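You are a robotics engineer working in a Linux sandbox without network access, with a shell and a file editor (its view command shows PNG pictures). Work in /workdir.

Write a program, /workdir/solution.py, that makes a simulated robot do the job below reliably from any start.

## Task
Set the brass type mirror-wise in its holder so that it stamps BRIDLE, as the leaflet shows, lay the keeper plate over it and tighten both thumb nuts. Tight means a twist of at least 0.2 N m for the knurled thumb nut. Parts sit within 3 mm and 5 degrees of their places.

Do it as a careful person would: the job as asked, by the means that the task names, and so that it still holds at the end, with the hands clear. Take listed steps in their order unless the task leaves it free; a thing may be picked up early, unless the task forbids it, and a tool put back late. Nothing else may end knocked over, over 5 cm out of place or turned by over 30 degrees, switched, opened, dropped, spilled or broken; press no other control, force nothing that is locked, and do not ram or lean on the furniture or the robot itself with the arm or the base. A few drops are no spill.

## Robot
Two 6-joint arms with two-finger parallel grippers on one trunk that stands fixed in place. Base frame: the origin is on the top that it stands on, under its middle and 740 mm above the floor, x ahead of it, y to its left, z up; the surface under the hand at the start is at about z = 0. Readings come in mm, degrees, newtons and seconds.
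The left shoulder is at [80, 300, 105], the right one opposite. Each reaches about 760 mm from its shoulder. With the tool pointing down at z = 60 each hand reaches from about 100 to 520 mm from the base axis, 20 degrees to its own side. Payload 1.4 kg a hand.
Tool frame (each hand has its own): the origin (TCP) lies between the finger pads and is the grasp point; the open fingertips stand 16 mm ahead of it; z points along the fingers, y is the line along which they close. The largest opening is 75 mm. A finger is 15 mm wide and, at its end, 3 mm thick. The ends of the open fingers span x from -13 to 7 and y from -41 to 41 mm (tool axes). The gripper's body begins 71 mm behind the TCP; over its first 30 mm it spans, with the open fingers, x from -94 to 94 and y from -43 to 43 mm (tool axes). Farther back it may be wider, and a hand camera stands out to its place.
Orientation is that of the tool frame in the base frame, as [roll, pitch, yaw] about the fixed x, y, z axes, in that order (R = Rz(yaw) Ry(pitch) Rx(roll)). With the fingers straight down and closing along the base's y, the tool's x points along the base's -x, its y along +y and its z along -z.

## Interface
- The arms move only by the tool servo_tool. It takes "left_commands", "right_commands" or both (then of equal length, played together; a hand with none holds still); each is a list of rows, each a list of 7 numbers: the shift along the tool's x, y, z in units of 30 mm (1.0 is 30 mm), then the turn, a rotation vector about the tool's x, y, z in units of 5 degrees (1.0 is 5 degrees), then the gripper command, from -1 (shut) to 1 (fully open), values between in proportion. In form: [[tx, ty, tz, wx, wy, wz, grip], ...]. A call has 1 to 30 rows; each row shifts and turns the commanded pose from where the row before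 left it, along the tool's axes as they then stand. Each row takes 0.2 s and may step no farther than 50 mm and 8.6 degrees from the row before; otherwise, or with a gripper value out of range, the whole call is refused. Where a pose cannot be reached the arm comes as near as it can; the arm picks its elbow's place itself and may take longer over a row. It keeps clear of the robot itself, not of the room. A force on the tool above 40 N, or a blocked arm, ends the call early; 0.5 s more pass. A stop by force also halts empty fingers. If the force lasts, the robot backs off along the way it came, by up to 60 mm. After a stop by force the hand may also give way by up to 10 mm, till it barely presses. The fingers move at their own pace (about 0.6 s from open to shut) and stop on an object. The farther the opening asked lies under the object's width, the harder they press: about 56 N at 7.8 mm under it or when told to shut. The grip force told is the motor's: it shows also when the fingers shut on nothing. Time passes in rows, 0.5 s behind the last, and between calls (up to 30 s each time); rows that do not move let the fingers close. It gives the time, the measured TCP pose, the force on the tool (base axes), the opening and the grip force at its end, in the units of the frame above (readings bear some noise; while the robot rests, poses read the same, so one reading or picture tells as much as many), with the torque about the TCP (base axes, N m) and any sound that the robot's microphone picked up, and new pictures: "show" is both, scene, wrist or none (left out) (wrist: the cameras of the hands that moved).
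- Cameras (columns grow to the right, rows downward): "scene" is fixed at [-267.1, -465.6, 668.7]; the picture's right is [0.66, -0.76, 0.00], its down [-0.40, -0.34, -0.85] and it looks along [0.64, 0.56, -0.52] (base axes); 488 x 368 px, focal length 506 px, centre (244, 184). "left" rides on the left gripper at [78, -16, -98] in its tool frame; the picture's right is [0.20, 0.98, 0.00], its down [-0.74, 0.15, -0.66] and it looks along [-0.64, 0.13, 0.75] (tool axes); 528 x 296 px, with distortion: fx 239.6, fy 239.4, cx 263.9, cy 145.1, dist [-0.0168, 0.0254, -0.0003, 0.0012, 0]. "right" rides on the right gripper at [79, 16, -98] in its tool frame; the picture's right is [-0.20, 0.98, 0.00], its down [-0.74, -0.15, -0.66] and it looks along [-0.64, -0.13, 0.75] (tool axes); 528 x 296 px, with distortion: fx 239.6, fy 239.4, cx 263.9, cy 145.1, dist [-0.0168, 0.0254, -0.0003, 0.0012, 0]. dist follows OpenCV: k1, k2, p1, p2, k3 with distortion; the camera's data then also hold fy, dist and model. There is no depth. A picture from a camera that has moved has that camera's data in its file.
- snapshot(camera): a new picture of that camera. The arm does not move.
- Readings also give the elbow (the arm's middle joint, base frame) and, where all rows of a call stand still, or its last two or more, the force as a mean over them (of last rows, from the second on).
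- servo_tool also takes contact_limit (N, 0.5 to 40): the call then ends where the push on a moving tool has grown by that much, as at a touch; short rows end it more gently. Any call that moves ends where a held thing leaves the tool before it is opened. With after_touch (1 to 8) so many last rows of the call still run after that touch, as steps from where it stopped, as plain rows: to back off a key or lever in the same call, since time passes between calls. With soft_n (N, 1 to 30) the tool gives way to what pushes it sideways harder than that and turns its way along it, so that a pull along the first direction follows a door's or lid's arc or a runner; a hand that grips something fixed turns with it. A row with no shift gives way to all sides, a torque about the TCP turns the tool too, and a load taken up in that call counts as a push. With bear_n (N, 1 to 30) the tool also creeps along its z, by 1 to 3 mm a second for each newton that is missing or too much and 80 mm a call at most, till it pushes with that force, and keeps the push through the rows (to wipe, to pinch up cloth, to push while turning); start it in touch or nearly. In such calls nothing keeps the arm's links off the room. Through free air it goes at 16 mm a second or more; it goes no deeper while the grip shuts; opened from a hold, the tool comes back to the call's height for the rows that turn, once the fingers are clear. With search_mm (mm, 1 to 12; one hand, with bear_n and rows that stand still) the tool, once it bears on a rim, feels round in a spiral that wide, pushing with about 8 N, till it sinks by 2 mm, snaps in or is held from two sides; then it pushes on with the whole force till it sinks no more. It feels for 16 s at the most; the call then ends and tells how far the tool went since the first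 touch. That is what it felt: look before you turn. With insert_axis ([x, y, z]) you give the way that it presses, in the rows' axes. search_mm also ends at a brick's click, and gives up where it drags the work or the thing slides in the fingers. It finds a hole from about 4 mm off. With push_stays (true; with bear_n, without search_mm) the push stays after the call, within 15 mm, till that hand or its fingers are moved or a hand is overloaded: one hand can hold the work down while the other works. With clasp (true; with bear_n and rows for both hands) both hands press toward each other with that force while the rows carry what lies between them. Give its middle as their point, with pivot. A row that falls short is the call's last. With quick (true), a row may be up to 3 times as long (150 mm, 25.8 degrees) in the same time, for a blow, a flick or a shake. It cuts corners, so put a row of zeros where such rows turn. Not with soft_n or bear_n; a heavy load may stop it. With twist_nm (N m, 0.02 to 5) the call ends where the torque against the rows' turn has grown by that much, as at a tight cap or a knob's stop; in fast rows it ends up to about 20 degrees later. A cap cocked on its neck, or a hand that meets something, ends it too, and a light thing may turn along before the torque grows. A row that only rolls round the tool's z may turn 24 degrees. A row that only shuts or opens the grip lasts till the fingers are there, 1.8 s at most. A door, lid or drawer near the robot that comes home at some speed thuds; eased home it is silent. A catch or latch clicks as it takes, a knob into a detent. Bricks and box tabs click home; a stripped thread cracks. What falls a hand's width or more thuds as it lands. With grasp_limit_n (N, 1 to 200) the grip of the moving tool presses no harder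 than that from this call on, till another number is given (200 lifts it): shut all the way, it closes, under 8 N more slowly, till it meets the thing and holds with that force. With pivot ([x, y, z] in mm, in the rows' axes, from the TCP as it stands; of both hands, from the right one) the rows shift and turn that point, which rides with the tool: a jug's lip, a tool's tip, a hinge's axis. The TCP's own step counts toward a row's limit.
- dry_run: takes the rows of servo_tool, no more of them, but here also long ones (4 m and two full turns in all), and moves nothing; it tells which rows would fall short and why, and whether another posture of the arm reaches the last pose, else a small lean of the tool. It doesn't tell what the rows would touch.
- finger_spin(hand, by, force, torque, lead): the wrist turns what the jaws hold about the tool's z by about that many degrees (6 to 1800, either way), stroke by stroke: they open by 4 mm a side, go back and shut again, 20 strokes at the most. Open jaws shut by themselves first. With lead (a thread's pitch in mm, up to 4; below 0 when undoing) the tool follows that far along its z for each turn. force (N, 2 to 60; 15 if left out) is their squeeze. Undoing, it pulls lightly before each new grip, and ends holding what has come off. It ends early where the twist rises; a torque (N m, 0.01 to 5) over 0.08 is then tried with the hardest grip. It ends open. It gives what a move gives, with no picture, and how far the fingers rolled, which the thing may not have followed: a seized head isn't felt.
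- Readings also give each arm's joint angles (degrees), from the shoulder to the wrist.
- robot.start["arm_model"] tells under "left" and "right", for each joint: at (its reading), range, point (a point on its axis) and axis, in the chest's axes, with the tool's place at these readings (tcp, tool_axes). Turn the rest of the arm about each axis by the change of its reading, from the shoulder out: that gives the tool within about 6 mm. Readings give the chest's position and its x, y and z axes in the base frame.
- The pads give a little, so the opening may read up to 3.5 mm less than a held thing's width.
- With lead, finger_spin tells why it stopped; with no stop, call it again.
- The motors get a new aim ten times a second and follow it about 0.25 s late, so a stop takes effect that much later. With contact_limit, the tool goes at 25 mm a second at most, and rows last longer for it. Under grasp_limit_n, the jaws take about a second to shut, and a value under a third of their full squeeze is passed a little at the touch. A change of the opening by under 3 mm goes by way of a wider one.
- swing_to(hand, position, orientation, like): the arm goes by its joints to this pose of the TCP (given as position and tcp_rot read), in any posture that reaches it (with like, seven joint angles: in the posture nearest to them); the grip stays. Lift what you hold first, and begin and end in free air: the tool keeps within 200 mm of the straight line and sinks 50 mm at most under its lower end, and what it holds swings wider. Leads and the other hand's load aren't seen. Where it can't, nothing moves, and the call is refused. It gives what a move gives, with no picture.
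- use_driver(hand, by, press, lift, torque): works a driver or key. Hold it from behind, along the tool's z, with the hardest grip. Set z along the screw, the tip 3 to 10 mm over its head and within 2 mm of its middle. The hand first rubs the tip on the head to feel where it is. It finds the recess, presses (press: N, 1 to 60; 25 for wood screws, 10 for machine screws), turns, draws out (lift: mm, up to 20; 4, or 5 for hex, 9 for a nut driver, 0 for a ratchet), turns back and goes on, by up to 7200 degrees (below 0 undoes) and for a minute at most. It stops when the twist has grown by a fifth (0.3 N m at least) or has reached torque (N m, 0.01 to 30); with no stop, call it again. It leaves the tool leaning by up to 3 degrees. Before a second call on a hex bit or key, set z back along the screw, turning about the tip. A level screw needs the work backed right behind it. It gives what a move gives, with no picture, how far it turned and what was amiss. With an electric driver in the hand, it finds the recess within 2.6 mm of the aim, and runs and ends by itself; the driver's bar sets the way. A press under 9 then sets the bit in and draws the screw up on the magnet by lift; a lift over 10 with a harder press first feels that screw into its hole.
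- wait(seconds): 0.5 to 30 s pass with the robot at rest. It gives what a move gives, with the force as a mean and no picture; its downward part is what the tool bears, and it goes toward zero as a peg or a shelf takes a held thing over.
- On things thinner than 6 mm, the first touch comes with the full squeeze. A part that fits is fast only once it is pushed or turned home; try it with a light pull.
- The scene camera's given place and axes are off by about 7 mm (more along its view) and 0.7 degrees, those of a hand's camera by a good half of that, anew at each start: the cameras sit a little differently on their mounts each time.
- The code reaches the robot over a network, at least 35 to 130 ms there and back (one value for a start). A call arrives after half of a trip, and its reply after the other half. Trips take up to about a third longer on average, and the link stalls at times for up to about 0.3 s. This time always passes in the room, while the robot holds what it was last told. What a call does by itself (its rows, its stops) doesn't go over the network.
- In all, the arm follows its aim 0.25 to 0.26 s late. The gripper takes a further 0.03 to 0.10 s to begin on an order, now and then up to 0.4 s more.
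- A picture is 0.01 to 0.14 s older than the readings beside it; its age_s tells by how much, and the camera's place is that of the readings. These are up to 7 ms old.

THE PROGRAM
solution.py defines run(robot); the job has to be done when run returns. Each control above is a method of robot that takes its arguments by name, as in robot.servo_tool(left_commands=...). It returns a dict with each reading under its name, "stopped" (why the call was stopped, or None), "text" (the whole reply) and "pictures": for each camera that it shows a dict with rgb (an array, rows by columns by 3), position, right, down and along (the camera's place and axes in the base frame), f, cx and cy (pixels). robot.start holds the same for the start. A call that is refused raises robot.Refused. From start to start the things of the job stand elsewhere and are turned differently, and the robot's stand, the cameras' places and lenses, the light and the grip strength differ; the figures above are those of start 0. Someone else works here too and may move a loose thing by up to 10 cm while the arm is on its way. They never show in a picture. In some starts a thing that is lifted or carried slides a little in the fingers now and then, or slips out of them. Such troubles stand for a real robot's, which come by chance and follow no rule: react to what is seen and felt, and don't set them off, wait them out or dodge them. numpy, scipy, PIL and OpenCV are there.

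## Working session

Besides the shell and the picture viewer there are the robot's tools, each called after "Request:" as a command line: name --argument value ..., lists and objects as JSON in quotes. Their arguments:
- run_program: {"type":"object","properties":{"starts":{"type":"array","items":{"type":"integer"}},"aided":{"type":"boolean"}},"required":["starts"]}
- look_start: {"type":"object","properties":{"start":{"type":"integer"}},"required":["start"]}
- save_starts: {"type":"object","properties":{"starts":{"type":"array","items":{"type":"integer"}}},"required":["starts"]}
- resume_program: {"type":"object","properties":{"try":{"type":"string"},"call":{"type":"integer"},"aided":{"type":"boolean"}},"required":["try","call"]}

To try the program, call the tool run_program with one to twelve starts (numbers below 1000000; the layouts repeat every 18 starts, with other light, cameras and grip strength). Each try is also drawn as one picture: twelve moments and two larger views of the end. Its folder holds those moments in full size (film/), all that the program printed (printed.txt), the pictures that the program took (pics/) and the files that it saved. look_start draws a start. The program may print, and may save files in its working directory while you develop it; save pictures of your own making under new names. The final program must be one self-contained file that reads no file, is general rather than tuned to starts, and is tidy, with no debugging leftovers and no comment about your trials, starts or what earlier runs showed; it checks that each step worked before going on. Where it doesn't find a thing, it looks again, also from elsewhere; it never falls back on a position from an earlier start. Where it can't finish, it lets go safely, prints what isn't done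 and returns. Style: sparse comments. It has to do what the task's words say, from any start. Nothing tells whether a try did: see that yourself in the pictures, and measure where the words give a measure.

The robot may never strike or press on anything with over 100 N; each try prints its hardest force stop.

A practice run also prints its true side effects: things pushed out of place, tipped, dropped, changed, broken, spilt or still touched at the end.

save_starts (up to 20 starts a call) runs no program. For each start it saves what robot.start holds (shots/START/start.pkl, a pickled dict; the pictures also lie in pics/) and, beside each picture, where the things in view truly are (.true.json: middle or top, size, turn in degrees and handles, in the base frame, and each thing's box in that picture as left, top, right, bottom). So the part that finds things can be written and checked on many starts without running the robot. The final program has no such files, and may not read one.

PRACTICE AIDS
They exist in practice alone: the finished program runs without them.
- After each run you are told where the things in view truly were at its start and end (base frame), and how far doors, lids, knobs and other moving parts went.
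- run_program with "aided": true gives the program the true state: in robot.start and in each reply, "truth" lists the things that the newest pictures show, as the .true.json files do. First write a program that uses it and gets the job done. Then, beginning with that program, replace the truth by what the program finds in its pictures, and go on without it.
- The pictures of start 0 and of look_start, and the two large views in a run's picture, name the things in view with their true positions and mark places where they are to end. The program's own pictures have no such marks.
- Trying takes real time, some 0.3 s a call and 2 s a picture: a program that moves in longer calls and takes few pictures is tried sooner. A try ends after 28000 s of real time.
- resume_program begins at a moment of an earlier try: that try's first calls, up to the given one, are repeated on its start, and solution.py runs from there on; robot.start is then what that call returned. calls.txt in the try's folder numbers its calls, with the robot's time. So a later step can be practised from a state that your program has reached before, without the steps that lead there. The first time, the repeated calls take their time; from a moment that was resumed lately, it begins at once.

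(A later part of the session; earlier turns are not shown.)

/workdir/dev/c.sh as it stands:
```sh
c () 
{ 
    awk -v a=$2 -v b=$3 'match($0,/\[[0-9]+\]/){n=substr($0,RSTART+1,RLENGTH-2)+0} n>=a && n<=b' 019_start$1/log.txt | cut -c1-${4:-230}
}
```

Request:
run_program --starts '[108,109,110,111,113,115,117,135,112,105,100,119]' --aided true

```text
start 108: the program ran to its end; ended at 812 s after 397 calls; force stops 0; side effects: none; picture: runs/020_start108/film.png
truly, at the start (base frame, mm): brass letter b block middle [238.0, 26.0, 26.0], turned 53.0 degrees; brass letter r block middle [501.0, 318.0, 26.0], turned -38.0 degrees; brass letter i block middle [412.0, -124.0, 26.0], turned 80.0 degrees; brass letter d block middle [439.0, 458.0, 26.0], turned -64.0 degrees; brass letter l block middle [352.0, 51.0, 26.0], turned 85.0 degrees; brass letter e block middle [355.0, 187.0, 26.0], turned 27.0 degrees; slotted keeper plate middle [285.0, 185.0, 23.0], turned -90.0 degrees; knurled thumb nut middle [478.0, 207.0, 15.0], turned -5.0 degrees; knurled thumb nut middle [438.0, -254.0, 15.0], turned 26.0 degrees; brass letter t block middle [410.0, 370.0, 26.0], turned -97.0 degrees; steel type holder middle [415.0, 135.0, 28.0], turned -90.0 degrees; brass type work board middle [450.0, 135.0, 10.0], turned -90.0 degrees; brass letter h block middle [270.0, -170.0, 26.0], turned -84.0 degrees; brass letter p block middle [270.0, 440.0, 26.0], turned -95.0 degrees; brass type leaflet middle [629.0, 135.0, 142.0], turned -90.0 degrees
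truly, at the end (base frame, mm): brass letter b block middle [415.0, 84.0, 36.0], turned -90.0 degrees; brass letter r block middle [415.0, 104.0, 36.0], turned -90.0 degrees; brass letter i block middle [415.0, 124.0, 36.0], turned 90.0 degrees; brass letter d block middle [415.0, 144.0, 36.0], turned -90.0 degrees; brass letter l block middle [415.0, 164.0, 36.0], turned -90.0 degrees; brass letter e block middle [415.0, 184.0, 36.0], turned -90.0 degrees; slotted keeper plate middle [414.0, 134.0, 33.0], turned -90.0 degrees; knurled thumb nut middle [414.0, 35.0, 43.0], turned -33.0 degrees; knurled thumb nut middle [415.0, 235.0, 43.0], turned 2.0 degrees; brass letter p block middle [270.0, 440.0, 26.0], turned -95.0 degrees; brass letter t block middle [410.0, 370.0, 26.0], turned -97.0 degrees; steel type holder middle [415.0, 135.0, 28.0], turned -90.0 degrees; brass type work board middle [450.0, 135.0, 10.0], turned -90.0 degrees; brass type leaflet middle [629.0, 135.0, 142.0], turned -90.0 degrees
[396] The type is set to stamp BRIDLE, the keeper plate is on and both nuts are tight.
[397] calls 397 real 1066s of which robot 1019s

start 109: the program ran to its end; ended at 1165 s after 635 calls; force stops 0; side effects: none; picture: runs/020_start109/film.png
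truly, at the start (base frame, mm): brass letter b block middle [438.0, -191.0, 26.0], turned -152.0 degrees; brass letter i block middle [469.0, -106.0, 26.0], turned 14.0 degrees; brass letter d block middle [208.0, 394.0, 26.0], turned -121.0 degrees; brass letter l block middle [342.0, -144.0, 26.0], turned -163.0 degrees; brass letter e block middle [494.0, 256.0, 26.0], turned 88.0 degrees; slotted keeper plate middle [285.0, 185.0, 23.0], turned -90.0 degrees; knurled thumb nut middle [481.0, 148.0, 15.0], turned -114.0 degrees; knurled thumb nut middle [310.0, 26.0, 15.0], turned -30.0 degrees; brass letter t block middle [410.0, 370.0, 26.0], turned -97.0 degrees; steel type holder middle [415.0, 135.0, 28.0], turned -90.0 degrees; brass type work board middle [450.0, 135.0, 10.0], turned -90.0 degrees; brass letter h block middle [270.0, -170.0, 26.0], turned -84.0 degrees; brass letter p block middle [270.0, 440.0, 26.0], turned -95.0 degrees; brass type leaflet middle [629.0, 135.0, 142.0], turned -90.0 degrees
truly, at the end (base frame, mm): brass letter b block middle [416.0, 84.0, 36.0], turned -90.0 degrees; brass letter r block middle [416.0, 104.0, 36.0], turned -90.0 degrees; brass letter i block middle [416.0, 124.0, 36.0], turned 90.0 degrees; brass letter d block middle [416.0, 144.0, 36.0], turned -90.0 degrees; brass letter l block middle [416.0, 164.0, 36.0], turned -90.0 degrees; brass letter e block middle [416.0, 186.0, 36.0], turned -90.0 degrees; slotted keeper plate middle [414.0, 135.0, 33.0], turned -90.0 degrees; knurled thumb nut middle [415.0, 235.0, 43.0], turned -156.0 degrees; knurled thumb nut middle [415.0, 35.0, 43.0], turned -18.0 degrees; brass letter p block middle [270.0, 440.0, 26.0], turned -95.0 degrees; brass letter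 t block middle [410.0, 370.0, 26.0], turned -97.0 degrees; brass letter h block middle [270.0, -170.0, 26.0], turned -84.0 degrees; steel type holder middle [415.0, 135.0, 28.0], turned -90.0 degrees; brass type work board middle [450.0, 135.0, 10.0], turned -90.0 degrees
[76] Setback: the R block is not at its place.
[254] Setback: the L block did not go into the pocket.
[270] Setback: no hand can take the D block.
[315] Setback: no hand can take the R block.
[634] The type is set to stamp BRIDLE, the keeper plate is on and both nuts are tight.
[635] calls 635 real 1409s of which robot 1323s

start 110: the program ran to its end; ended at 857 s after 422 calls; force stops 0; side effects: none; picture: runs/020_start110/film.png
truly, at the start (base frame, mm): brass letter b block middle [428.0, -115.0, 26.0], turned 82.0 degrees; brass letter r block middle [316.0, 341.0, 26.0], turned 145.0 degrees; brass letter i block middle [445.0, -179.0, 26.0], turned -45.0 degrees; brass letter d block middle [504.0, 454.0, 26.0], turned -58.0 degrees; brass letter l block middle [277.0, 49.0, 26.0], turned -31.0 degrees; brass letter e block middle [544.0, 30.0, 26.0], turned -6.0 degrees; slotted keeper plate middle [335.0, 135.0, 23.0], turned -90.0 degrees; knurled thumb nut middle [547.0, 305.0, 15.0], turned 160.0 degrees; knurled thumb nut middle [483.0, -306.0, 15.0], turned -112.0 degrees; brass letter t block middle [460.0, 320.0, 26.0], turned -97.0 degrees; brass letter h block middle [320.0, -220.0, 26.0], turned -84.0 degrees; brass letter p block middle [320.0, 390.0, 26.0], turned -95.0 degrees; steel type holder middle [465.0, 85.0, 28.0], turned -90.0 degrees; brass type work board middle [500.0, 85.0, 10.0], turned -90.0 degrees; brass type leaflet middle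 [679.0, 85.0, 142.0], turned -90.0 degrees
truly, at the end (base frame, mm): brass letter b block middle [465.0, 34.0, 36.0], turned -90.0 degrees; brass letter r block middle [465.0, 54.0, 36.0], turned -90.0 degrees; brass letter i block middle [465.0, 74.0, 36.0], turned -90.0 degrees; brass letter d block middle [465.0, 94.0, 36.0], turned -90.0 degrees; brass letter l block middle [465.0, 114.0, 36.0], turned -90.0 degrees; brass letter e block middle [465.0, 135.0, 36.0], turned -90.0 degrees; slotted keeper plate middle [465.0, 84.0, 33.0], turned -90.0 degrees; knurled thumb nut middle [465.0, 185.0, 43.0], turned 90.0 degrees; knurled thumb nut middle [465.0, -15.0, 43.0], turned -78.0 degrees; brass letter p block middle [320.0, 390.0, 26.0], turned -95.0 degrees; brass letter h block middle [320.0, -220.0, 26.0], turned -84.0 degrees; brass letter t block middle [460.0, 320.0, 26.0], turned -97.0 degrees; steel type holder middle [465.0, 85.0, 28.0], turned -90.0 degrees; brass type work board middle [500.0, 85.0, 10.0], turned -90.0 degrees
[309] Setback: the nut slipped out of the hand.
[421] The type is set to stamp BRIDLE, the keeper plate is on and both nuts are tight.
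[422] calls 422 real 1106s of which robot 1065s

start 111: the program ran to its end; ended at 828 s after 429 calls; force stops 0; side effects: none; picture: runs/020_start111/film.png
truly, at the start (base frame, mm): brass letter b block middle [352.0, 105.0, 26.0], turned -80.0 degrees; brass letter r block middle [492.0, 451.0, 26.0], turned -101.0 degrees; brass letter d block middle [194.0, 343.0, 26.0], turned -13.0 degrees; brass letter l block middle [244.0, 17.0, 26.0], turned -85.0 degrees; brass letter e block middle [504.0, 161.0, 26.0], turned -173.0 degrees; slotted keeper plate middle [285.0, 185.0, 23.0], turned -90.0 degrees; knurled thumb nut middle [362.0, 497.0, 15.0], turned 95.0 degrees; knurled thumb nut middle [193.0, 44.0, 15.0], turned -158.0 degrees; brass letter t block middle [410.0, 370.0, 26.0], turned -97.0 degrees; steel type holder middle [415.0, 135.0, 28.0], turned -90.0 degrees; brass type work board middle [450.0, 135.0, 10.0], turned -90.0 degrees; brass letter h block middle [270.0, -170.0, 26.0], turned -84.0 degrees; brass letter p block middle [270.0, 440.0, 26.0], turned -95.0 degrees; brass type leaflet middle [629.0, 135.0, 142.0], turned -90.0 degrees
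truly, at the end (base frame, mm): brass letter b block middle [415.0, 83.0, 36.0], turned -90.0 degrees; brass letter r block middle [415.0, 103.0, 36.0], turned -90.0 degrees; brass letter i block middle [415.0, 123.0, 36.0], turned -90.0 degrees; brass letter d block middle [415.0, 143.0, 36.0], turned -90.0 degrees; brass letter l block middle [415.0, 163.0, 36.0], turned -90.0 degrees; brass letter e block middle [415.0, 185.0, 36.0], turned -90.0 degrees; slotted keeper plate middle [415.0, 135.0, 33.0], turned -90.0 degrees; knurled thumb nut middle [415.0, 235.0, 43.0], turned 72.0 degrees; knurled thumb nut middle [415.0, 35.0, 43.0], turned -134.0 degrees; brass letter p block middle [270.0, 440.0, 26.0], turned -95.0 degrees; brass letter t block middle [410.0, 370.0, 26.0], turned -97.0 degrees; brass letter h block middle [270.0, -170.0, 26.0], turned -84.0 degrees; steel type holder middle [415.0, 135.0, 28.0], turned -90.0 degrees; brass type work board middle [450.0, 135.0, 10.0], turned -90.0 degrees
[428] The type is set to stamp BRIDLE, the keeper plate is on and both nuts are tight.
[429] calls 429 real 1131s of which robot 1084s

start 113: the program ran to its end; ended at 873 s after 437 calls; force stops 0; side effects: none; picture: runs/020_start113/film.png
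truly, at the start (base frame, mm): brass letter r block middle [236.0, 286.0, 26.0], turned 111.0 degrees; brass letter i block middle [543.0, -122.0, 26.0], turned -143.0 degrees; brass letter d block middle [550.0, 258.0, 26.0], turned 58.0 degrees; brass letter l block middle [464.0, -310.0, 26.0], turned 50.0 degrees; brass letter e block middle [271.0, 88.0, 26.0], turned 141.0 degrees; slotted keeper plate middle [335.0, 135.0, 23.0], turned -90.0 degrees; knurled thumb nut middle [438.0, 252.0, 15.0], turned 159.0 degrees; knurled thumb nut middle [398.0, 61.0, 15.0], turned -14.0 degrees; brass letter t block middle [460.0, 320.0, 26.0], turned -97.0 degrees; brass letter p block middle [320.0, 390.0, 26.0], turned -95.0 degrees; steel type holder middle [465.0, 85.0, 28.0], turned -90.0 degrees; brass type work board middle [500.0, 85.0, 10.0], turned -90.0 degrees; brass type leaflet middle [679.0, 85.0, 142.0], turned -90.0 degrees
truly, at the end (base frame, mm): brass letter b block middle [465.0, 34.0, 36.0], turned -90.0 degrees; brass letter r block middle [465.0, 54.0, 36.0], turned -90.0 degrees; brass letter i block middle [465.0, 74.0, 36.0], turned -90.0 degrees; brass letter d block middle [465.0, 94.0, 36.0], turned -90.0 degrees; brass letter l block middle [465.0, 114.0, 36.0], turned -90.0 degrees; brass letter e block middle [465.0, 135.0, 36.0], turned -90.0 degrees; slotted keeper plate middle [464.0, 84.0, 33.0], turned -90.0 degrees; knurled thumb nut middle [465.0, 185.0, 43.0], turned 132.0 degrees; knurled thumb nut middle [465.0, -15.0, 43.0], turned -56.0 degrees; brass letter p block middle [320.0, 390.0, 26.0], turned -95.0 degrees; brass letter t block middle [460.0, 320.0, 26.0], turned -97.0 degrees; steel type holder middle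 [465.0, 85.0, 28.0], turned -90.0 degrees; brass type work board middle [500.0, 85.0, 10.0], turned -90.0 degrees
[436] The type is set to stamp BRIDLE, the keeper plate is on and both nuts are tight.
[437] calls 437 real 1163s of which robot 1113s

start 115: the program ran to its end; ended at 855 s after 444 calls; force stops 0; side effects: none; picture: runs/020_start115/film.png
truly, at the start (base frame, mm): brass letter b block middle [402.0, 176.0, 26.0], turned -101.0 degrees; brass letter r block middle [517.0, 406.0, 26.0], turned -179.0 degrees; brass letter i block middle [532.0, -10.0, 26.0], turned -70.0 degrees; brass letter d block middle [400.0, 93.0, 26.0], turned 118.0 degrees; brass letter l block middle [422.0, -153.0, 26.0], turned 176.0 degrees; brass letter e block middle [461.0, 252.0, 26.0], turned -115.0 degrees; slotted keeper plate middle [335.0, 135.0, 23.0], turned -90.0 degrees; knurled thumb nut middle [390.0, 222.0, 15.0], turned 85.0 degrees; knurled thumb nut middle [478.0, -112.0, 15.0], turned 56.0 degrees; brass letter t block middle [460.0, 320.0, 26.0], turned -97.0 degrees; brass letter p block middle [320.0, 390.0, 26.0], turned -95.0 degrees; steel type holder middle [465.0, 85.0, 28.0], turned -90.0 degrees; brass type work board middle [500.0, 85.0, 10.0], turned -90.0 degrees; brass type leaflet middle [679.0, 85.0, 142.0], turned -90.0 degrees
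truly, at the end (base frame, mm): brass letter b block middle [465.0, 34.0, 36.0], turned -90.0 degrees; brass letter r block middle [465.0, 54.0, 36.0], turned -90.0 degrees; brass letter i block middle [465.0, 74.0, 36.0], turned -90.0 degrees; brass letter d block middle [465.0, 94.0, 36.0], turned -90.0 degrees; brass letter l block middle [465.0, 114.0, 36.0], turned -90.0 degrees; brass letter e block middle [465.0, 135.0, 36.0], turned -91.0 degrees; slotted keeper plate middle [465.0, 84.0, 33.0], turned -90.0 degrees; knurled thumb nut middle [465.0, 185.0, 43.0], turned 78.0 degrees; knurled thumb nut middle [465.0, -15.0, 43.0], turned 41.0 degrees; brass letter p block middle [320.0, 390.0, 26.0], turned -95.0 degrees; brass letter h block middle [320.0, -220.0, 26.0], turned -84.0 degrees; brass letter t block middle [460.0, 320.0, 26.0], turned -97.0 degrees; steel type holder middle [465.0, 85.0, 28.0], turned -90.0 degrees; brass type work board middle [500.0, 85.0, 10.0], turned -90.0 degrees
[443] The type is set to stamp BRIDLE, the keeper plate is on and both nuts are tight.
[444] calls 444 real 1094s of which robot 1049s

start 117: the program ran to its end; ended at 945 s after 470 calls; force stops 0; side effects: none; picture: runs/020_start117/film.png
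truly, at the start (base frame, mm): brass letter b block middle [356.0, -178.0, 26.0], turned -23.0 degrees; brass letter r block middle [334.0, 399.0, 26.0], turned -169.0 degrees; brass letter i block middle [232.0, 44.0, 26.0], turned 168.0 degrees; brass letter d block middle [218.0, 344.0, 26.0], turned 113.0 degrees; brass letter l block middle [416.0, -246.0, 26.0], turned -136.0 degrees; brass letter e block middle [355.0, 562.0, 10.0], turned 170.0 degrees; slotted keeper plate middle [285.0, 185.0, 23.0], turned -90.0 degrees; knurled thumb nut middle [301.0, 488.0, 15.0], turned -30.0 degrees; knurled thumb nut middle [440.0, -56.0, 15.0], turned 23.0 degrees; brass letter t block middle [410.0, 370.0, 26.0], turned -97.0 degrees; steel type holder middle [415.0, 135.0, 28.0], turned -90.0 degrees; brass type work board middle [450.0, 135.0, 10.0], turned -90.0 degrees; brass letter h block middle [270.0, -170.0, 26.0], turned -84.0 degrees; brass letter p block middle [270.0, 440.0, 26.0], turned -95.0 degrees; brass type leaflet middle [629.0, 135.0, 142.0], turned -90.0 degrees
truly, at the end (base frame, mm): brass letter b block middle [415.0, 84.0, 36.0], turned -90.0 degrees; brass letter r block middle [415.0, 104.0, 36.0], turned -90.0 degrees; brass letter i block middle [415.0, 124.0, 36.0], turned -90.0 degrees; brass letter d block middle [415.0, 144.0, 36.0], turned -90.0 degrees; brass letter l block middle [415.0, 164.0, 36.0], turned -90.0 degrees; brass letter e block middle [415.0, 186.0, 36.0], turned -90.0 degrees; slotted keeper plate middle [416.0, 135.0, 33.0], turned -90.0 degrees; knurled thumb nut middle [415.0, 235.0, 43.0], turned -55.0 degrees; knurled thumb nut middle [415.0, 35.0, 43.0], turned 23.0 degrees; brass letter p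 block middle [270.0, 440.0, 26.0], turned -95.0 degrees; brass letter t block middle [410.0, 370.0, 26.0], turned -97.0 degrees; steel type holder middle [415.0, 135.0, 28.0], turned -90.0 degrees; brass type work board middle [450.0, 135.0, 10.0], turned -90.0 degrees; brass type leaflet middle [629.0, 135.0, 142.0], turned -90.0 degrees
[27] Setback: the B block slipped out of the hand.
[469] The type is set to stamp BRIDLE, the keeper plate is on and both nuts are tight.
[470] calls 470 real 1228s of which robot 1146s

start 135: the program ran to its end; ended at 969 s after 491 calls; force stops 0; side effects: none; picture: runs/020_start135/film.png
truly, at the start (base frame, mm): brass letter b block middle [356.0, -178.0, 26.0], turned -23.0 degrees; brass letter r block middle [334.0, 399.0, 26.0], turned -169.0 degrees; brass letter i block middle [232.0, 44.0, 26.0], turned 168.0 degrees; brass letter d block middle [218.0, 344.0, 26.0], turned 113.0 degrees; brass letter l block middle [416.0, -246.0, 26.0], turned -136.0 degrees; brass letter e block middle [355.0, 562.0, 10.0], turned 170.0 degrees; slotted keeper plate middle [285.0, 185.0, 23.0], turned -90.0 degrees; knurled thumb nut middle [301.0, 488.0, 15.0], turned -30.0 degrees; knurled thumb nut middle [440.0, -56.0, 15.0], turned 23.0 degrees; brass letter t block middle [410.0, 370.0, 26.0], turned -97.0 degrees; steel type holder middle [415.0, 135.0, 28.0], turned -90.0 degrees; brass type work board middle [450.0, 135.0, 10.0], turned -90.0 degrees; brass letter h block middle [270.0, -170.0, 26.0], turned -84.0 degrees; brass letter p block middle [270.0, 440.0, 26.0], turned -95.0 degrees; brass type leaflet middle [629.0, 135.0, 142.0], turned -90.0 degrees; coiled belt strap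 middle [697.0, 276.0, 446.0], turned -113.0 degrees
truly, at the end (base frame, mm): brass letter b block middle [415.0, 84.0, 36.0], turned -90.0 degrees; brass letter r block middle [415.0, 104.0, 36.0], turned -90.0 degrees; brass letter i block middle [415.0, 124.0, 36.0], turned -90.0 degrees; brass letter d block middle [415.0, 144.0, 36.0], turned -90.0 degrees; brass letter e block middle [415.0, 186.0, 36.0], turned -90.0 degrees; slotted keeper plate middle [415.0, 135.0, 33.0], turned -90.0 degrees; knurled thumb nut middle [415.0, 235.0, 43.0], turned -54.0 degrees; knurled thumb nut middle [415.0, 35.0, 43.0], turned 26.0 degrees; brass letter p block middle [270.0, 440.0, 26.0], turned -95.0 degrees; brass letter t block middle [410.0, 370.0, 26.0], turned -97.0 degrees; brass letter h block middle [270.0, -170.0, 26.0], turned -84.0 degrees; steel type holder middle [415.0, 135.0, 28.0], turned -90.0 degrees; brass type work board middle [450.0, 135.0, 10.0], turned -90.0 degrees; brass type leaflet middle [629.0, 135.0, 142.0], turned -90.0 degrees
[54] Setback: the R block slipped out of the hand.
[225] Setback: the E block slipped out of the hand.
[490] The type is set to stamp BRIDLE, the keeper plate is on and both nuts are tight.
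[491] calls 491 real 1201s of which robot 1129s

start 112: the program ran to its end; ended at 1165 s after 601 calls; force stops 0; side effects: none; picture: runs/020_start112/film.png
truly, at the start (base frame, mm): brass letter b block middle [432.0, -147.0, 26.0], turned 103.0 degrees; brass letter r block middle [483.0, 177.0, 26.0], turned 128.0 degrees; brass letter i block middle [174.0, 18.0, 26.0], turned -149.0 degrees; brass letter d block middle [369.0, 444.0, 26.0], turned 14.0 degrees; brass letter l block middle [197.0, 118.0, 26.0], turned -139.0 degrees; brass letter e block middle [211.0, 416.0, 26.0], turned 5.0 degrees; slotted keeper plate middle [285.0, 185.0, 23.0], turned -90.0 degrees; knurled thumb nut middle [451.0, 517.0, 15.0], turned 28.0 degrees; knurled thumb nut middle [470.0, -89.0, 15.0], turned 57.0 degrees; brass letter p block middle [270.0, 440.0, 26.0], turned -95.0 degrees; brass letter t block middle [410.0, 370.0, 26.0], turned -97.0 degrees; steel type holder middle [415.0, 135.0, 28.0], turned -90.0 degrees; brass type work board middle [450.0, 135.0, 10.0], turned -90.0 degrees
truly, at the end (base frame, mm): brass letter b block middle [415.0, 84.0, 36.0], turned -90.0 degrees; brass letter r block middle [415.0, 104.0, 36.0], turned -90.0 degrees; brass letter i block middle [415.0, 124.0, 36.0], turned -90.0 degrees; brass letter d block middle [415.0, 144.0, 36.0], turned -90.0 degrees; brass letter l block middle [415.0, 164.0, 36.0], turned -90.0 degrees; brass letter e block middle [415.0, 186.0, 36.0], turned -90.0 degrees; slotted keeper plate middle [416.0, 135.0, 33.0], turned -90.0 degrees; knurled thumb nut middle [415.0, 235.0, 43.0], turned -41.0 degrees; knurled thumb nut middle [415.0, 35.0,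 43.0], turned -79.0 degrees; brass letter p block middle [270.0, 440.0, 26.0], turned -95.0 degrees; brass letter t block middle [410.0, 370.0, 26.0], turned -97.0 degrees; brass letter h block middle [270.0, -170.0, 26.0], turned -84.0 degrees; steel type holder middle [415.0, 135.0, 28.0], turned -90.0 degrees; brass type work board middle [450.0, 135.0, 10.0], turned -90.0 degrees; brass type leaflet middle [629.0, 135.0, 142.0], turned -90.0 degrees
[54] Setback: the B block slipped out of the hand.
[178] Setback: the D block slipped out of the hand.
[241] Setback: the E block slipped out of the hand.
[255] Setback: the block slipped out of the hand.
[401] Setback: the nut did not go onto its stud.
[600] The type is set to stamp BRIDLE, the keeper plate is on and both nuts are tight.
[601] calls 601 real 1391s of which robot 1302s

start 105: the program ran to its end; ended at 1526 s after 809 calls; force stops 0; side effects: none; picture: runs/020_start105/film.png
truly, at the start (base frame, mm): brass letter b block middle [455.0, -140.0, 26.0], turned 31.0 degrees; brass letter r block middle [268.0, 391.0, 26.0], turned 173.0 degrees; brass letter i block middle [452.0, -296.0, 26.0], turned -57.0 degrees; brass letter d block middle [417.0, 336.0, 26.0], turned -4.0 degrees; brass letter l block middle [379.0, -286.0, 26.0], turned 37.0 degrees; brass letter e block middle [521.0, 358.0, 26.0], turned -166.0 degrees; slotted keeper plate middle [335.0, 135.0, 23.0], turned -90.0 degrees; knurled thumb nut middle [424.0, 428.0, 15.0], turned -132.0 degrees; knurled thumb nut middle [320.0, -168.0, 15.0], turned -128.0 degrees; brass letter t block middle [460.0, 320.0, 26.0], turned -97.0 degrees; brass letter h block middle [320.0, -220.0, 26.0], turned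 -84.0 degrees; brass letter p block middle [320.0, 390.0, 26.0], turned -95.0 degrees; steel type holder middle [465.0, 85.0, 28.0], turned -90.0 degrees; brass type work board middle [500.0, 85.0, 10.0], turned -90.0 degrees; brass type leaflet middle [679.0, 85.0, 142.0], turned -90.0 degrees
truly, at the end (base frame, mm): brass letter b block middle [464.0, 34.0, 36.0], turned -90.0 degrees; brass letter r block middle [465.0, 54.0, 36.0], turned -90.0 degrees; brass letter i block middle [465.0, 74.0, 36.0], turned 90.0 degrees; brass letter d block middle [465.0, 94.0, 36.0], turned -90.0 degrees; brass letter l block middle [465.0, 114.0, 36.0], turned -90.0 degrees; brass letter e block middle [465.0, 135.0, 36.0], turned -90.0 degrees; slotted keeper plate middle [464.0, 84.0, 33.0], turned -90.0 degrees; knurled thumb nut middle [465.0, 185.0, 43.0], turned 172.0 degrees; knurled thumb nut middle [464.0, -15.0, 43.0], turned -92.0 degrees; brass letter p block middle [319.0, 391.0, 26.0], turned -94.0 degrees; brass letter h block middle [320.0, -220.0, 26.0], turned -84.0 degrees; brass letter t block middle [460.0, 320.0, 26.0], turned -97.0 degrees; steel type holder middle [465.0, 85.0, 28.0], turned -90.0 degrees; brass type work board middle [500.0, 85.0, 10.0], turned -90.0 degrees
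[52] Setback: the B block slipped out of the hand.
[117] Setback: the B block slipped out of the hand.
[184] Setback: the I block slipped out of the hand.
[295] Setback: the E block slipped out of the hand.
[307] Setback: the block slipped out of the hand.
[361] Setback: the plate slipped out of the hand.
[372] Setback: no hand can take the plate.
[404] Setback: no hand can take the plate.
[497] Setback: the plate did not go down over the type.
[663] Setback: the nut slipped out of the hand.
[808] The type is set to stamp BRIDLE, the keeper plate is on and both nuts are tight.
[809] calls 809 real 1791s of which robot 1655s

start 100: the program ran to its end; ended at 754 s after 379 calls; force stops 0; side effects: none; picture: runs/020_start100/film.png
truly, at the start (base frame, mm): brass letter b block middle [472.0, 118.0, 26.0], turned 1.0 degrees; brass letter r block middle [407.0, 501.0, 26.0], turned 158.0 degrees; brass letter i block middle [337.0, -242.0, 26.0], turned -139.0 degrees; brass letter d block middle [361.0, 494.0, 26.0], turned -151.0 degrees; brass letter l block middle [199.0, 149.0, 26.0], turned -128.0 degrees; brass letter e block middle [469.0, 451.0, 26.0], turned -172.0 degrees; slotted keeper plate middle [285.0, 185.0, 23.0], turned -90.0 degrees; knurled thumb nut middle [410.0, 294.0, 15.0], turned 58.0 degrees; knurled thumb nut middle [296.0, 17.0, 15.0], turned 27.0 degrees; brass letter p block middle [270.0, 440.0, 26.0], turned -95.0 degrees; brass letter t block middle [410.0, 370.0, 26.0], turned -97.0 degrees; steel type holder middle [415.0, 135.0, 28.0], turned -90.0 degrees; brass type work board middle [450.0, 135.0, 10.0], turned -90.0 degrees
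truly, at the end (base frame, mm): brass letter b block middle [415.0, 84.0, 36.0], turned -90.0 degrees; brass letter r block middle [415.0, 104.0, 36.0], turned -90.0 degrees; brass letter i block middle [415.0, 124.0, 36.0], turned -90.0 degrees; brass letter d block middle [415.0, 144.0, 36.0], turned -90.0 degrees; brass letter l block middle [415.0, 164.0, 36.0], turned -90.0 degrees; brass letter e block middle [416.0, 186.0, 36.0], turned -90.0 degrees; slotted keeper plate middle [415.0, 134.0, 33.0], turned -91.0 degrees; knurled thumb nut middle [415.0, 235.0, 43.0], turned 35.0 degrees; knurled thumb nut middle [415.0, 35.0, 43.0], turned 1.0 degrees; brass letter p block middle [270.0, 440.0, 26.0], turned -95.0 degrees; brass letter t block middle [410.0, 370.0, 26.0], turned -97.0 degrees; brass letter h block middle [270.0, -170.0, 26.0], turned -84.0 degrees; steel type holder middle [415.0, 135.0, 28.0], turned -90.0 degrees; brass type work board middle [450.0, 135.0, 10.0], turned -90.0 degrees; brass type leaflet middle [629.0, 135.0, 142.0], turned -90.0 degrees
[378] The type is set to stamp BRIDLE, the keeper plate is on and both nuts are tight.
[379] calls 379 real 1049s of which robot 1003s

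start 119: the program ran to its end; ended at 766 s after 388 calls; force stops 0; side effects: none; picture: runs/020_start119/film.png
truly, at the start (base frame, mm): brass letter b block middle [444.0, -163.0, 26.0], turned 152.0 degrees; brass letter r block middle [344.0, 444.0, 26.0], turned -129.0 degrees; brass letter i block middle [151.0, 36.0, 26.0], turned 22.0 degrees; brass letter l block middle [274.0, -249.0, 26.0], turned -147.0 degrees; brass letter e block middle [223.0, 345.0, 26.0], turned -171.0 degrees; slotted keeper plate middle [235.0, 185.0, 23.0], turned -90.0 degrees; knurled thumb nut middle [182.0, 210.0, 15.0], turned 172.0 degrees; knurled thumb nut middle [132.0, -70.0, 15.0], turned 79.0 degrees; brass letter t block middle [360.0, 370.0, 26.0], turned -97.0 degrees; steel type holder middle [365.0, 135.0, 28.0], turned -90.0 degrees; brass type work board middle [400.0, 135.0, 10.0], turned -90.0 degrees; brass type leaflet middle [579.0, 135.0, 142.0], turned -90.0 degrees; coiled belt strap middle [647.0, 276.0, 446.0], turned -113.0 degrees; coiled belt strap middle [647.0, 370.0, 449.0], turned 180.0 degrees; coiled belt strap middle [647.0, 182.0, 443.0], turned -46.0 degrees
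truly, at the end (base frame, mm): brass letter b block middle [365.0, 84.0, 36.0], turned -90.0 degrees; brass letter r block middle [365.0, 104.0, 36.0], turned -90.0 degrees; brass letter i block middle [365.0, 124.0, 36.0], turned 90.0 degrees; brass letter d block middle [365.0, 144.0, 36.0], turned -90.0 degrees; brass letter l block middle [365.0, 164.0, 36.0], turned -90.0 degrees; brass letter e block middle [365.0, 185.0, 36.0], turned -90.0 degrees; slotted keeper plate middle [365.0, 135.0, 33.0], turned -90.0 degrees; knurled thumb nut middle [364.0, 35.0, 43.0], turned 173.0 degrees; knurled thumb nut middle [365.0, 235.0, 43.0], turned 54.0 degrees; brass letter p block middle [220.0, 440.0, 26.0], turned -95.0 degrees; brass letter t block middle [360.0, 370.0, 26.0], turned -97.0 degrees; steel type holder middle [365.0, 135.0, 28.0], turned -90.0 degrees; brass type work board middle [400.0, 135.0, 10.0], turned -90.0 degrees; brass type leaflet middle [579.0, 135.0, 142.0], turned -90.0 degrees
[387] The type is set to stamp BRIDLE, the keeper plate is on and both nuts are tight.
[388] calls 388 real 1012s of which robot 970s
```

```bash
cd /workdir/runs; sed -i 's/019_start\$1/${RUN:-020}_start$1/' ../dev/c.sh; . ../dev/c.sh; grep "true \[" 020_start135/log.txt | tail -1 | cut -c1-600; c 109 55 125 250
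```

```text
     true [415.0, 135.0, 28.0] -90.0 [('B', 51.0, 0.0, 36.0, -90.0, 0), ('R', 31.0, 0.0, 36.0, -90.0, 0), ('I', 11.0, 0.0, 36.0, -90.0, 0), ('D', -9.0, 0.0, 36.0, -90.0, 0), ('L', -29.0, 0.0, 36.0, -90.0, 0), ('E', -51.0, 0.0, 36.0, -90.0, 0), ('plate', 0.0, 0.0, 33.0, -90.0, 0), ('nut', -100.0, 0.0, 43.0, -54.0, 0), ('nut', 100.0, 0.0, 43.0, 26.0, 0)]
    [55] move [-0.26 -1.18 -1.37 -0.19  0.3   0.24] -> [-0.46 -0.27 -1.66 -0.15  0.16  0.23] F [-4.7 -1.5 -1.3] 
    [57] move [ 0.   0.  26.1  0.   0.   0. ] -> [ 0.97  0.39  3.1   0.09 -0.41 -0.05] F [-3.1  0.1 -2.3] 
    [58] move [ 0.    0.   14.62  0.    0.    0.  ] -> [ 1.06  1.26  0.46  0.03 -0.14  0.08] F [-4.9 -0.9 -3.3] 
    [59] move [0.   0.   7.56 0.   0.   0.  ] -> [-0.61 -1.17 -0.6  -0.04  0.14 -0.08] F [-1.8 -1.3 -1.7] 
    [60] move [0.   0.   3.46 0.   0.   0.  ] -> [-0.82  0.57 -0.08 -0.    0.    0.1 ] F [-2.1 -0.3 -2.1] 
  [62] pic 17 l 0.6s holder -0.1,7.1,-0.5,-2 | leaflet@534,147,-92 | R* -1.0,-22.9,1.2,-3 | E 3.1,-26.9,0.1,-4 | plate 2.3,-16.8,2.7,-2 | nut -0.9,-24.4,-0.2,0 hints b495,263 b462,-103 b421,342 b496,232
    [63] move [-3.14  4.35  4.51 -1.32  0.38 -1.04] -> [-2.05 -0.55 -2.08 -0.36  0.53 -0.29] F [ 1.8 -0.9 -0.5] 
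    [64] move [ -2.03  -0.57 -26.88  -0.36   0.53  -0.29] -> [ 0.61  0.17 -4.29  0.03  0.49  0.12] F [-0.2  0.8 -1.2] {'contact_limit': 22}
  [65] pic 18 l 0.5s holder 0.0,7.1,-0.5,-2 | leaflet@534,147,-92 | B! | R* -0.1,-22.6,1.4,-3 | E 3.3,-26.0,0.1,-4 | plate 2.5,-17.3,2.7,-2 | nut -0.7,-24.4,-0.3,0 hints b495,263 b462,-103 b421,342 b496,232
    [66] move [ 0.16  0.73 -7.31 -0.05  0.55 -0.17] -> [-0.   -0.03 -0.05  0.01  0.16 -0.14] F [-2.5  1.2 -2. ] 
    [67] press -> R [28.01 -0.48 11.57] rot [ 0.7   0.59 -0.31] F [-1.6  1.6  2.5] M [ 0.02  0.05 -0.05] 
    [68] press -> R [47.15 -1.12 12.16] rot [-0.37 -3.24 -0.44] F [-3.9  2.  -0.1] M [-0.04 -0.04 -0.01] 
    [71] move [ 0.    0.   25.68  0.    0.    0.  ] -> [ 0.03  0.18  5.21 -0.16 -0.49  0.03] F [ 0.1  0.  -0.4] 
  [72] pic 19 l 0.6s holder -0.0,6.8,-0.4,-2 | leaflet@534,147,-92 | B! | R -1.4,-21.2,0.1,-1 | E 3.2,-25.4,0.1,-4 | plate 2.4,-16.6,2.4,-2 | nut -0.6,-23.8,-0.3,0 hints b495,263 b462,-103 b421,342 b496,232
  [74] pic 20 l 0.3s holder 0.1,6.8,-0.3,-2 | B! | R -1.3,-21.8,1.1,-2 | E 3.5,-24.7,0.1,-3 | plate 2.2,-16.6,2.3,-2 | nut -0.6,-23.9,-0.2,0 hints b495,263 b462,-103 b421,342
  [76] pic 21 l 0.6s holder 0.1,6.5,-0.4,-2 | leaflet@534,147,-92 | B! | R -2.0,-22.2,1.4,-2 | E 3.4,-24.2,0.1,-3 | nut -0.6,-23.7,-0.3,0 hints b495,263 b462,-103 b421,342 b413,69
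>>>> [76] Setback: the R block is not at its place.
  [78] pic 22 l 0.4s holder -0.2,6.4,-0.3,-2 | leaflet@534,147,-92 | B! | R -1.8,-21.5,0.3,-2 | E 3.2,-23.7,0.0,-3 | nut -0.7,-23.4,-0.4,0 hints b462,-103 b421,342 b415,55
[78] check_row 
  [80] pic 23 l 0.9s holder -0.0,7.6,-0.7,-2 | B! | L -11.2,-21.1,0.0,-3 | R -1.7,-21.8,0.2,-2 | nut -0.7,-23.3,-0.4,0 hints b462,-103 b421,342 b420,57
[80] check_row 
  [82] pic 24 l 0.9s holder -0.1,7.6,-0.6,-2 | leaflet@534,148,-92 | B! | R -1.7,-21.8,0.3,-2 | E 3.2,-23.3,0.1,-3 | nut -0.7,-23.2,-0.4,0 hints b462,-103 b421,342 b408,64
[82] examine block [413.71  91.36  24.  ]
  [84] pic 25 l 0.5s holder -0.1,7.7,-0.7,-2 | leaflet@534,148,-92 | B! | L -11.1,-21.3,0.0,-3 | R -1.8,-21.9,0.4,-2 | nut -0.7,-23.2,-0.4,0 hints b462,-103 b421,342 b418,57 b453,-134
  [86] pic 26 l 0.5s holder -0.1,7.8,-0.6,-2 | leaflet@534,148,-92 | nut -5.5,-19.2,-0.2,0 | B! | R -1.6,-21.9,0.2,-2 hints b421,342 b460,-121
[86] examine block [420.81 342.15  24.  ]
  [88] pic 27 l 0.5s holder -1.0,-15.8,-0.7,-1 | leaflet! | B! | T 4.7,-15.0,-0.0,-2 hints b460,-121
[88] examine block [ 459.83 -120.62   24.  ]
  [90] pic 28 l 0.2s leaflet@533,148,-92 | B! | I -8.9,-24.8,-0.1,-3
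  [92] pic 29 l 0.6s holder -0.7,-19.5,-0.6,-2 | leaflet@533,148,-92 | nut -5.3,-18.5,-0.3,0 | B! | E 3.0,-22.1,-0.1,-2 | plate 1.0,-16.2,1.7,-2 | R -1.0,-21.2,-0.1,-3
  [94] pic 30 l 0.1s B! | P 4.6,-11.1,-0.1,-1
  [96] pic 31 l 0.1s B!
  [98] pic 32 l 0.1s B! | T 4.5,-16.3,-0.1,-2
  [100] pic 33 l 0.3s holder -0.7,-19.8,-0.7,-2 | leaflet@533,148,-92 | B -2.0,-20.2,-0.2,-3 | plate 0.5,-16.1,1.1,-2 | nut -1.0,-22.2,-0.4,0 | R -1.4,-20.6,0.0,-3
[100] choose_grasp 
[100] pick R left at [413.62  98.4 ] grasp [  0.   0. 180.] cost 3.5825629691314633
  [102] pic 34 l 0.4s holder -1.2,-19.6,-0.5,-2 | leaflet@533,148,-92 | B -2.5,-20.0,0.0,-3 | plate 0.5,-16.2,1.0,-2 | nut -0.9,-22.2,-0.5,0 | R -1.4,-20.5,0.0,-2
    [103] move [ 1.91  3.85 -3.82  0.18  0.57  1.32] -> [-0.43  0.65 -2.08  0.26  0.26  0.22] F [ 0.   0.8 -0.1] 
    [104] move [ -0.43   0.65 -27.49   0.26   0.26   0.22] -> [-0.04 -0.56  0.34  0.03 -0.11 -0.21] F [ 0.1 -0.5  0.1] {'contact_limit': 22}
    [105] move [-0.04 -0.56 -4.66  0.03 -0.11 -0.21] -> [ 0.41 -0.19 -0.15  0.03 -0.12 -0.21] F [0.2 0.  0.3] 
    [107] move [ 0.    0.   45.51  0.    0.    0.  ] -> [ 2.06 -0.21  9.61 -0.52 -1.23  0.06] F [ 0.1  0.1 -1.8] 
    [108] move [ 0.  0. 10.  0.  0.  0.] -> [ 0.29  0.03 -1.54  0.02  0.2  -0.  ] F [-0.3  0.3 -2.5] 
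  [110] pic 35 l 0.3s holder -1.3,-19.8,-0.6,-2 | leaflet@533,148,-92 | B -2.7,-20.0,-0.1,-2 | E 2.4,-21.8,-0.1,-2 | plate 0.3,-16.3,1.0,-2 | nut -1.1,-22.1,-0.5,0 | T 5.4,-16.9,-0.1,-1 | R* -2.1,-20.9,0.8,-1
    [111] move [-0.61 -1.04 -5.16  0.07 -0.37 -0.51] -> [-0.24 -0.3  -0.61  0.18 -0.18 -0.1 ] F [ 1.1  0.1 -1.1] 
    [112] move [ -0.16  -0.3  -25.41   0.18  -0.18  -0.1 ] -> [-0.03 -1.47 -4.37  0.05  0.53 -0.08] F [ 0.8 -0.5 -1. ] {'contact_limit': 22}
  [113] pic 36 l 0.4s holder -1.3,-19.9,-0.5,-2 | leaflet@533,148,-92 | B -2.7,-20.0,-0.0,-2 | plate 0.3,-16.3,1.0,-2 | nut -1.1,-22.1,-0.5,0 | R* -1.5,-20.6,1.2,-2
    [114] move [ 0.09 -1.35 -7.29  0.02  0.6  -0.04] -> [ 0.1  -0.43  0.12 -0.14  0.02  0.05] F [-1.1  1.5 -1. ] 
    [115] press -> R [30.39  1.12 10.78] rot [0.7 0.1 0.2] F [-3.9  2.4  1.9] M [0.   0.02 0.02] 
    [116] press -> R [33.99  0.09 10.8 ] rot [ 0.04 -0.65  0.19] F [-1.6  0.9  1.5] M [0.12 0.05 0.01] 
    [119] move [ 0.    0.   30.81  0.    0.    0.  ] -> [-2.63  1.76  5.52  0.37  0.66  0.01] F [-0.1  0.4 -0.4] 
  [120] pic 37 l 0.5s holder -1.8,-20.5,-0.5,-2 | leaflet@533,148,-92 | B -3.3,-19.8,-0.2,-0 | plate 0.3,-16.5,1.0,-2 | nut -1.1,-22.3,-0.5,0 | R -2.5,-20.5,-0.2,-1
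== checkpoint 120 set_type ('BR',)
     true [415.0, 135.0, 28.0] -90.0 [('B', 51.0, 0.0, 36.0, -90.0, 0), ('R', 31.0, 0.0, 36.0, -90.0, 0), ('nut', -13.0, 66.0, 15.0, -114.0, 0)]
==== [120] set_type ('BRI',) t=327
[120] choose_grasp 
[120] pick I right at [ 459.91 -130.12] grasp [ 0.  0. 90.] cost 5.0
  [123] pic 38 r 0.6s H -1.8,6.6,-0.1,-0 | I -0.8,4.6,-0.1,-1 | L -1.4,6.2,-0.2,-0
    [124] move [10.19 32.11 -1.27 -0.03 -0.22  1.18] -> [-1.16 -0.08  1.44  0.08  0.42  0.34] F [-3.6 -1.7 -1.4] 
    [125] move [ -1.16  -0.08 -36.09   0.08   0.42   0.34] -> [-1.3  -0.95 -4.93  0.06 -0.08 -0.02] F [-0.3  1.2  0.2] {'contact_limit': 22}
```

```bash
cd /workdir/runs; grep "pic " 020_start109/log.txt | head -17 | cut -c1-220; cd ../dev; python3 rp.py 020_start109 3 1.15 15 16 17 18 19 22 > /dev/null
```

```text
  [0] pic 1 l 0.6s 
  [0] pic 2 r 0.8s 
  [5] pic 3 r 1.8s holder 1.3,6.1,-0.5,-3 | leaflet@534,147,-94 | nut -4.5,9.1,-0.2,0 hints b453,-95 b495,263
  [7] pic 4 r 3.4s holder -0.4,7.1,-0.5,-1 | nut -3.2,6.8,-0.2,0 hints b453,-95 b495,263 b261,-162 b331,-133
  [9] pic 5 r 1.2s B 0.2,3.4,-0.1,-1 | L 1.1,5.5,-0.1,-2 | H 0.2,6.5,-0.1,-0 hints b495,263 b462,-103
  [12] pic 6 l 1.1s D -1.7,5.4,0.2,-4 | R 2.9,-21.3,-0.1,-6 | P 2.4,0.0,-0.1,-5 hints b495,263 b462,-103
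  [14] pic 7 l 0.9s  hints b495,263 b462,-103
  [17] pic 8 r 0.5s L 1.1,5.5,-0.1,-2 | H 0.3,6.6,-0.1,-1 hints b495,263 b462,-103
  [20] pic 9 l 0.7s holder -0.1,7.9,-0.5,-2 | nut -1.3,-32.7,-0.2,0 hints b495,263 b462,-103 b421,342 b484,224
  [22] pic 10 l 0.6s holder 0.2,7.5,-0.6,-2 | leaflet@533,149,-93 | nut -9.3,-18.7,-0.2,0 | nut -1.9,-30.6,-0.2,0 | E 4.3,-32.1,-0.1,-5 hints b495,263 b462,-103 b421,342
  [24] pic 11 l 0.7s holder -0.1,7.9,-0.6,-2 | leaflet@533,150,-92 | nut -8.8,-19.6,-0.1,0 hints b495,263 b462,-103 b421,342
  [27] pic 12 r 0.3s leaflet@534,148,-92 | B -1.0,4.4,-0.1,-1 hints b495,263 b462,-103 b421,342
  [35] pic 13 r 0.4s holder 0.3,7.2,-0.6,-2 | B* -0.5,4.6,1.3,-1 | plate 1.8,-15.7,3.0,-2 | nut 1.5,6.5,-0.3,0 hints b495,263 b462,-103 b421,342
  [39] pic 14 r 0.4s holder 0.2,7.2,-0.5,-2 | B* 0.2,9.3,-0.3,-2 | E! | plate 2.0,-15.6,2.8,-1 | nut 1.4,6.6,-0.3,0 hints b495,263 b462,-103 b421,342
  [47] pic 15 r 0.4s holder 0.1,6.8,-0.5,-1 | leaflet@534,147,-92 | B -0.8,6.0,-0.1,-3 | E! | plate 2.2,-15.3,2.7,-1 | nut! hints b495,263 b462,-103 b421,342 b496,232 n481,154
  [50] pic 16 l 0.2s R 3.0,-18.2,-0.1,-3 | E! | nut! hints b495,263 b462,-103 b421,342 b496,232 n481,154
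  [62] pic 17 l 0.6s holder -0.1,7.1,-0.5,-2 | leaflet@534,147,-92 | R* -1.0,-22.9,1.2,-3 | E 3.1,-26.9,0.1,-4 | plate 2.3,-16.8,2.7,-2 | nut -0.9,-24.4,-0.2,0 hints b495,263 b462,-103 b421,342 b496,232
```

View /tmp/m.png

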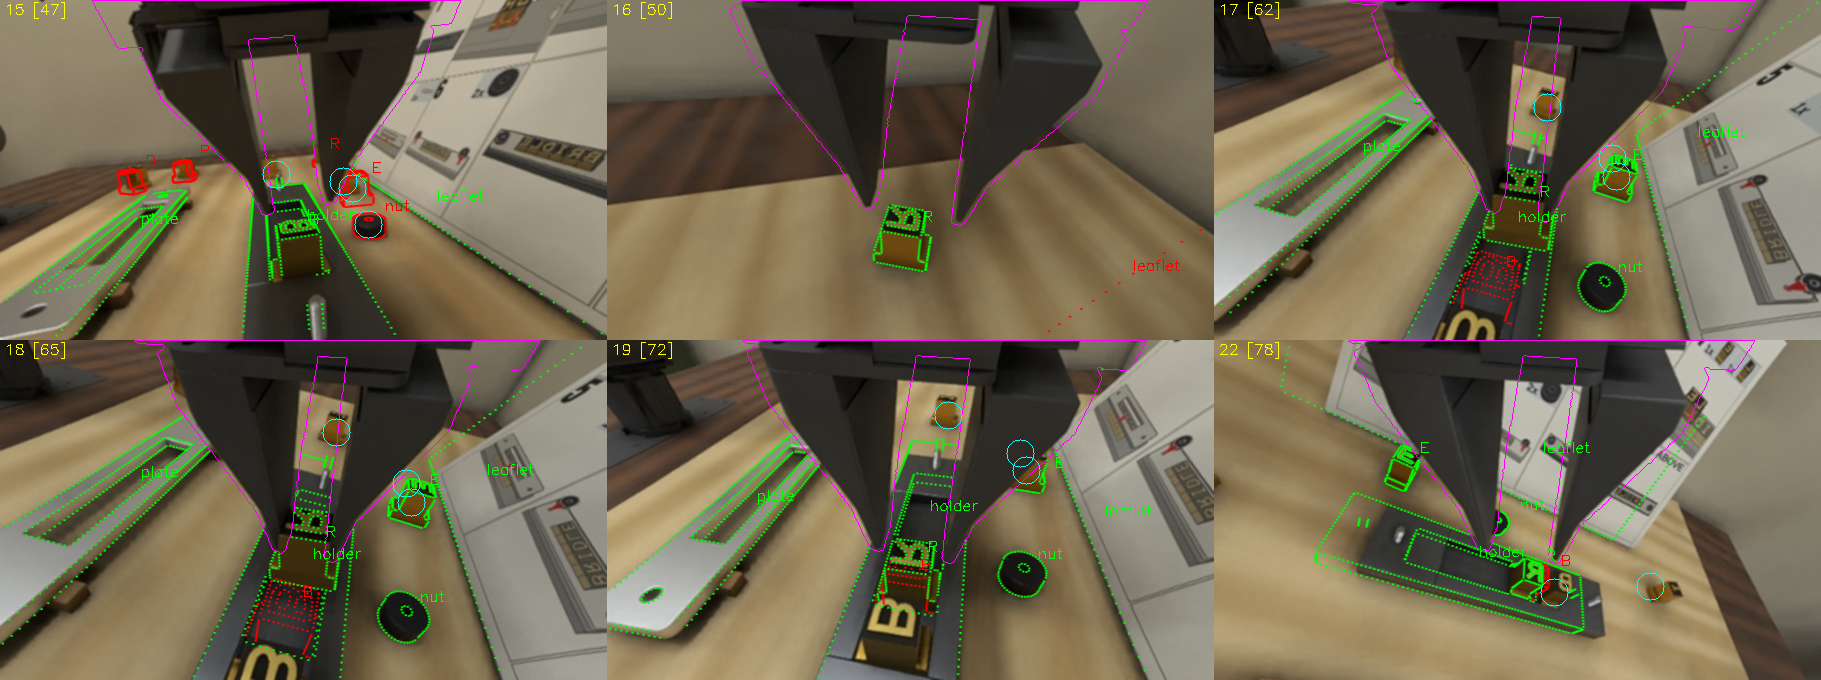

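```bash
cd /workdir/dev; python3 rp.py 020_start109 2 1.6 9 10 11 13
```

```text
9 holder -0.1,7.9,-0.5,-2 | nut -1.3,-32.7,-0.2,0 hints b495,263 b462,-103 b421,342 b484,224
10 holder 0.2,7.5,-0.6,-2 | leaflet@533,149,-93 | nut -9.3,-18.7,-0.2,0 | nut -1.9,-30.6,-0.2,0 | E 4.3,-32.1,-0.1,-5 hints b495,263 b462,-103 b421,342
11 holder -0.1,7.9,-0.6,-2 | leaflet@533,150,-92 | nut -8.8,-19.6,-0.1,0 hints b495,263 b462,-103 b421,342
13 holder 0.3,7.2,-0.6,-2 | B* -0.5,4.6,1.3,-1 | plate 1.8,-15.7,3.0,-2 | nut 1.5,6.5,-0.3,0 hints b495,263 b462,-103 b421,342
```

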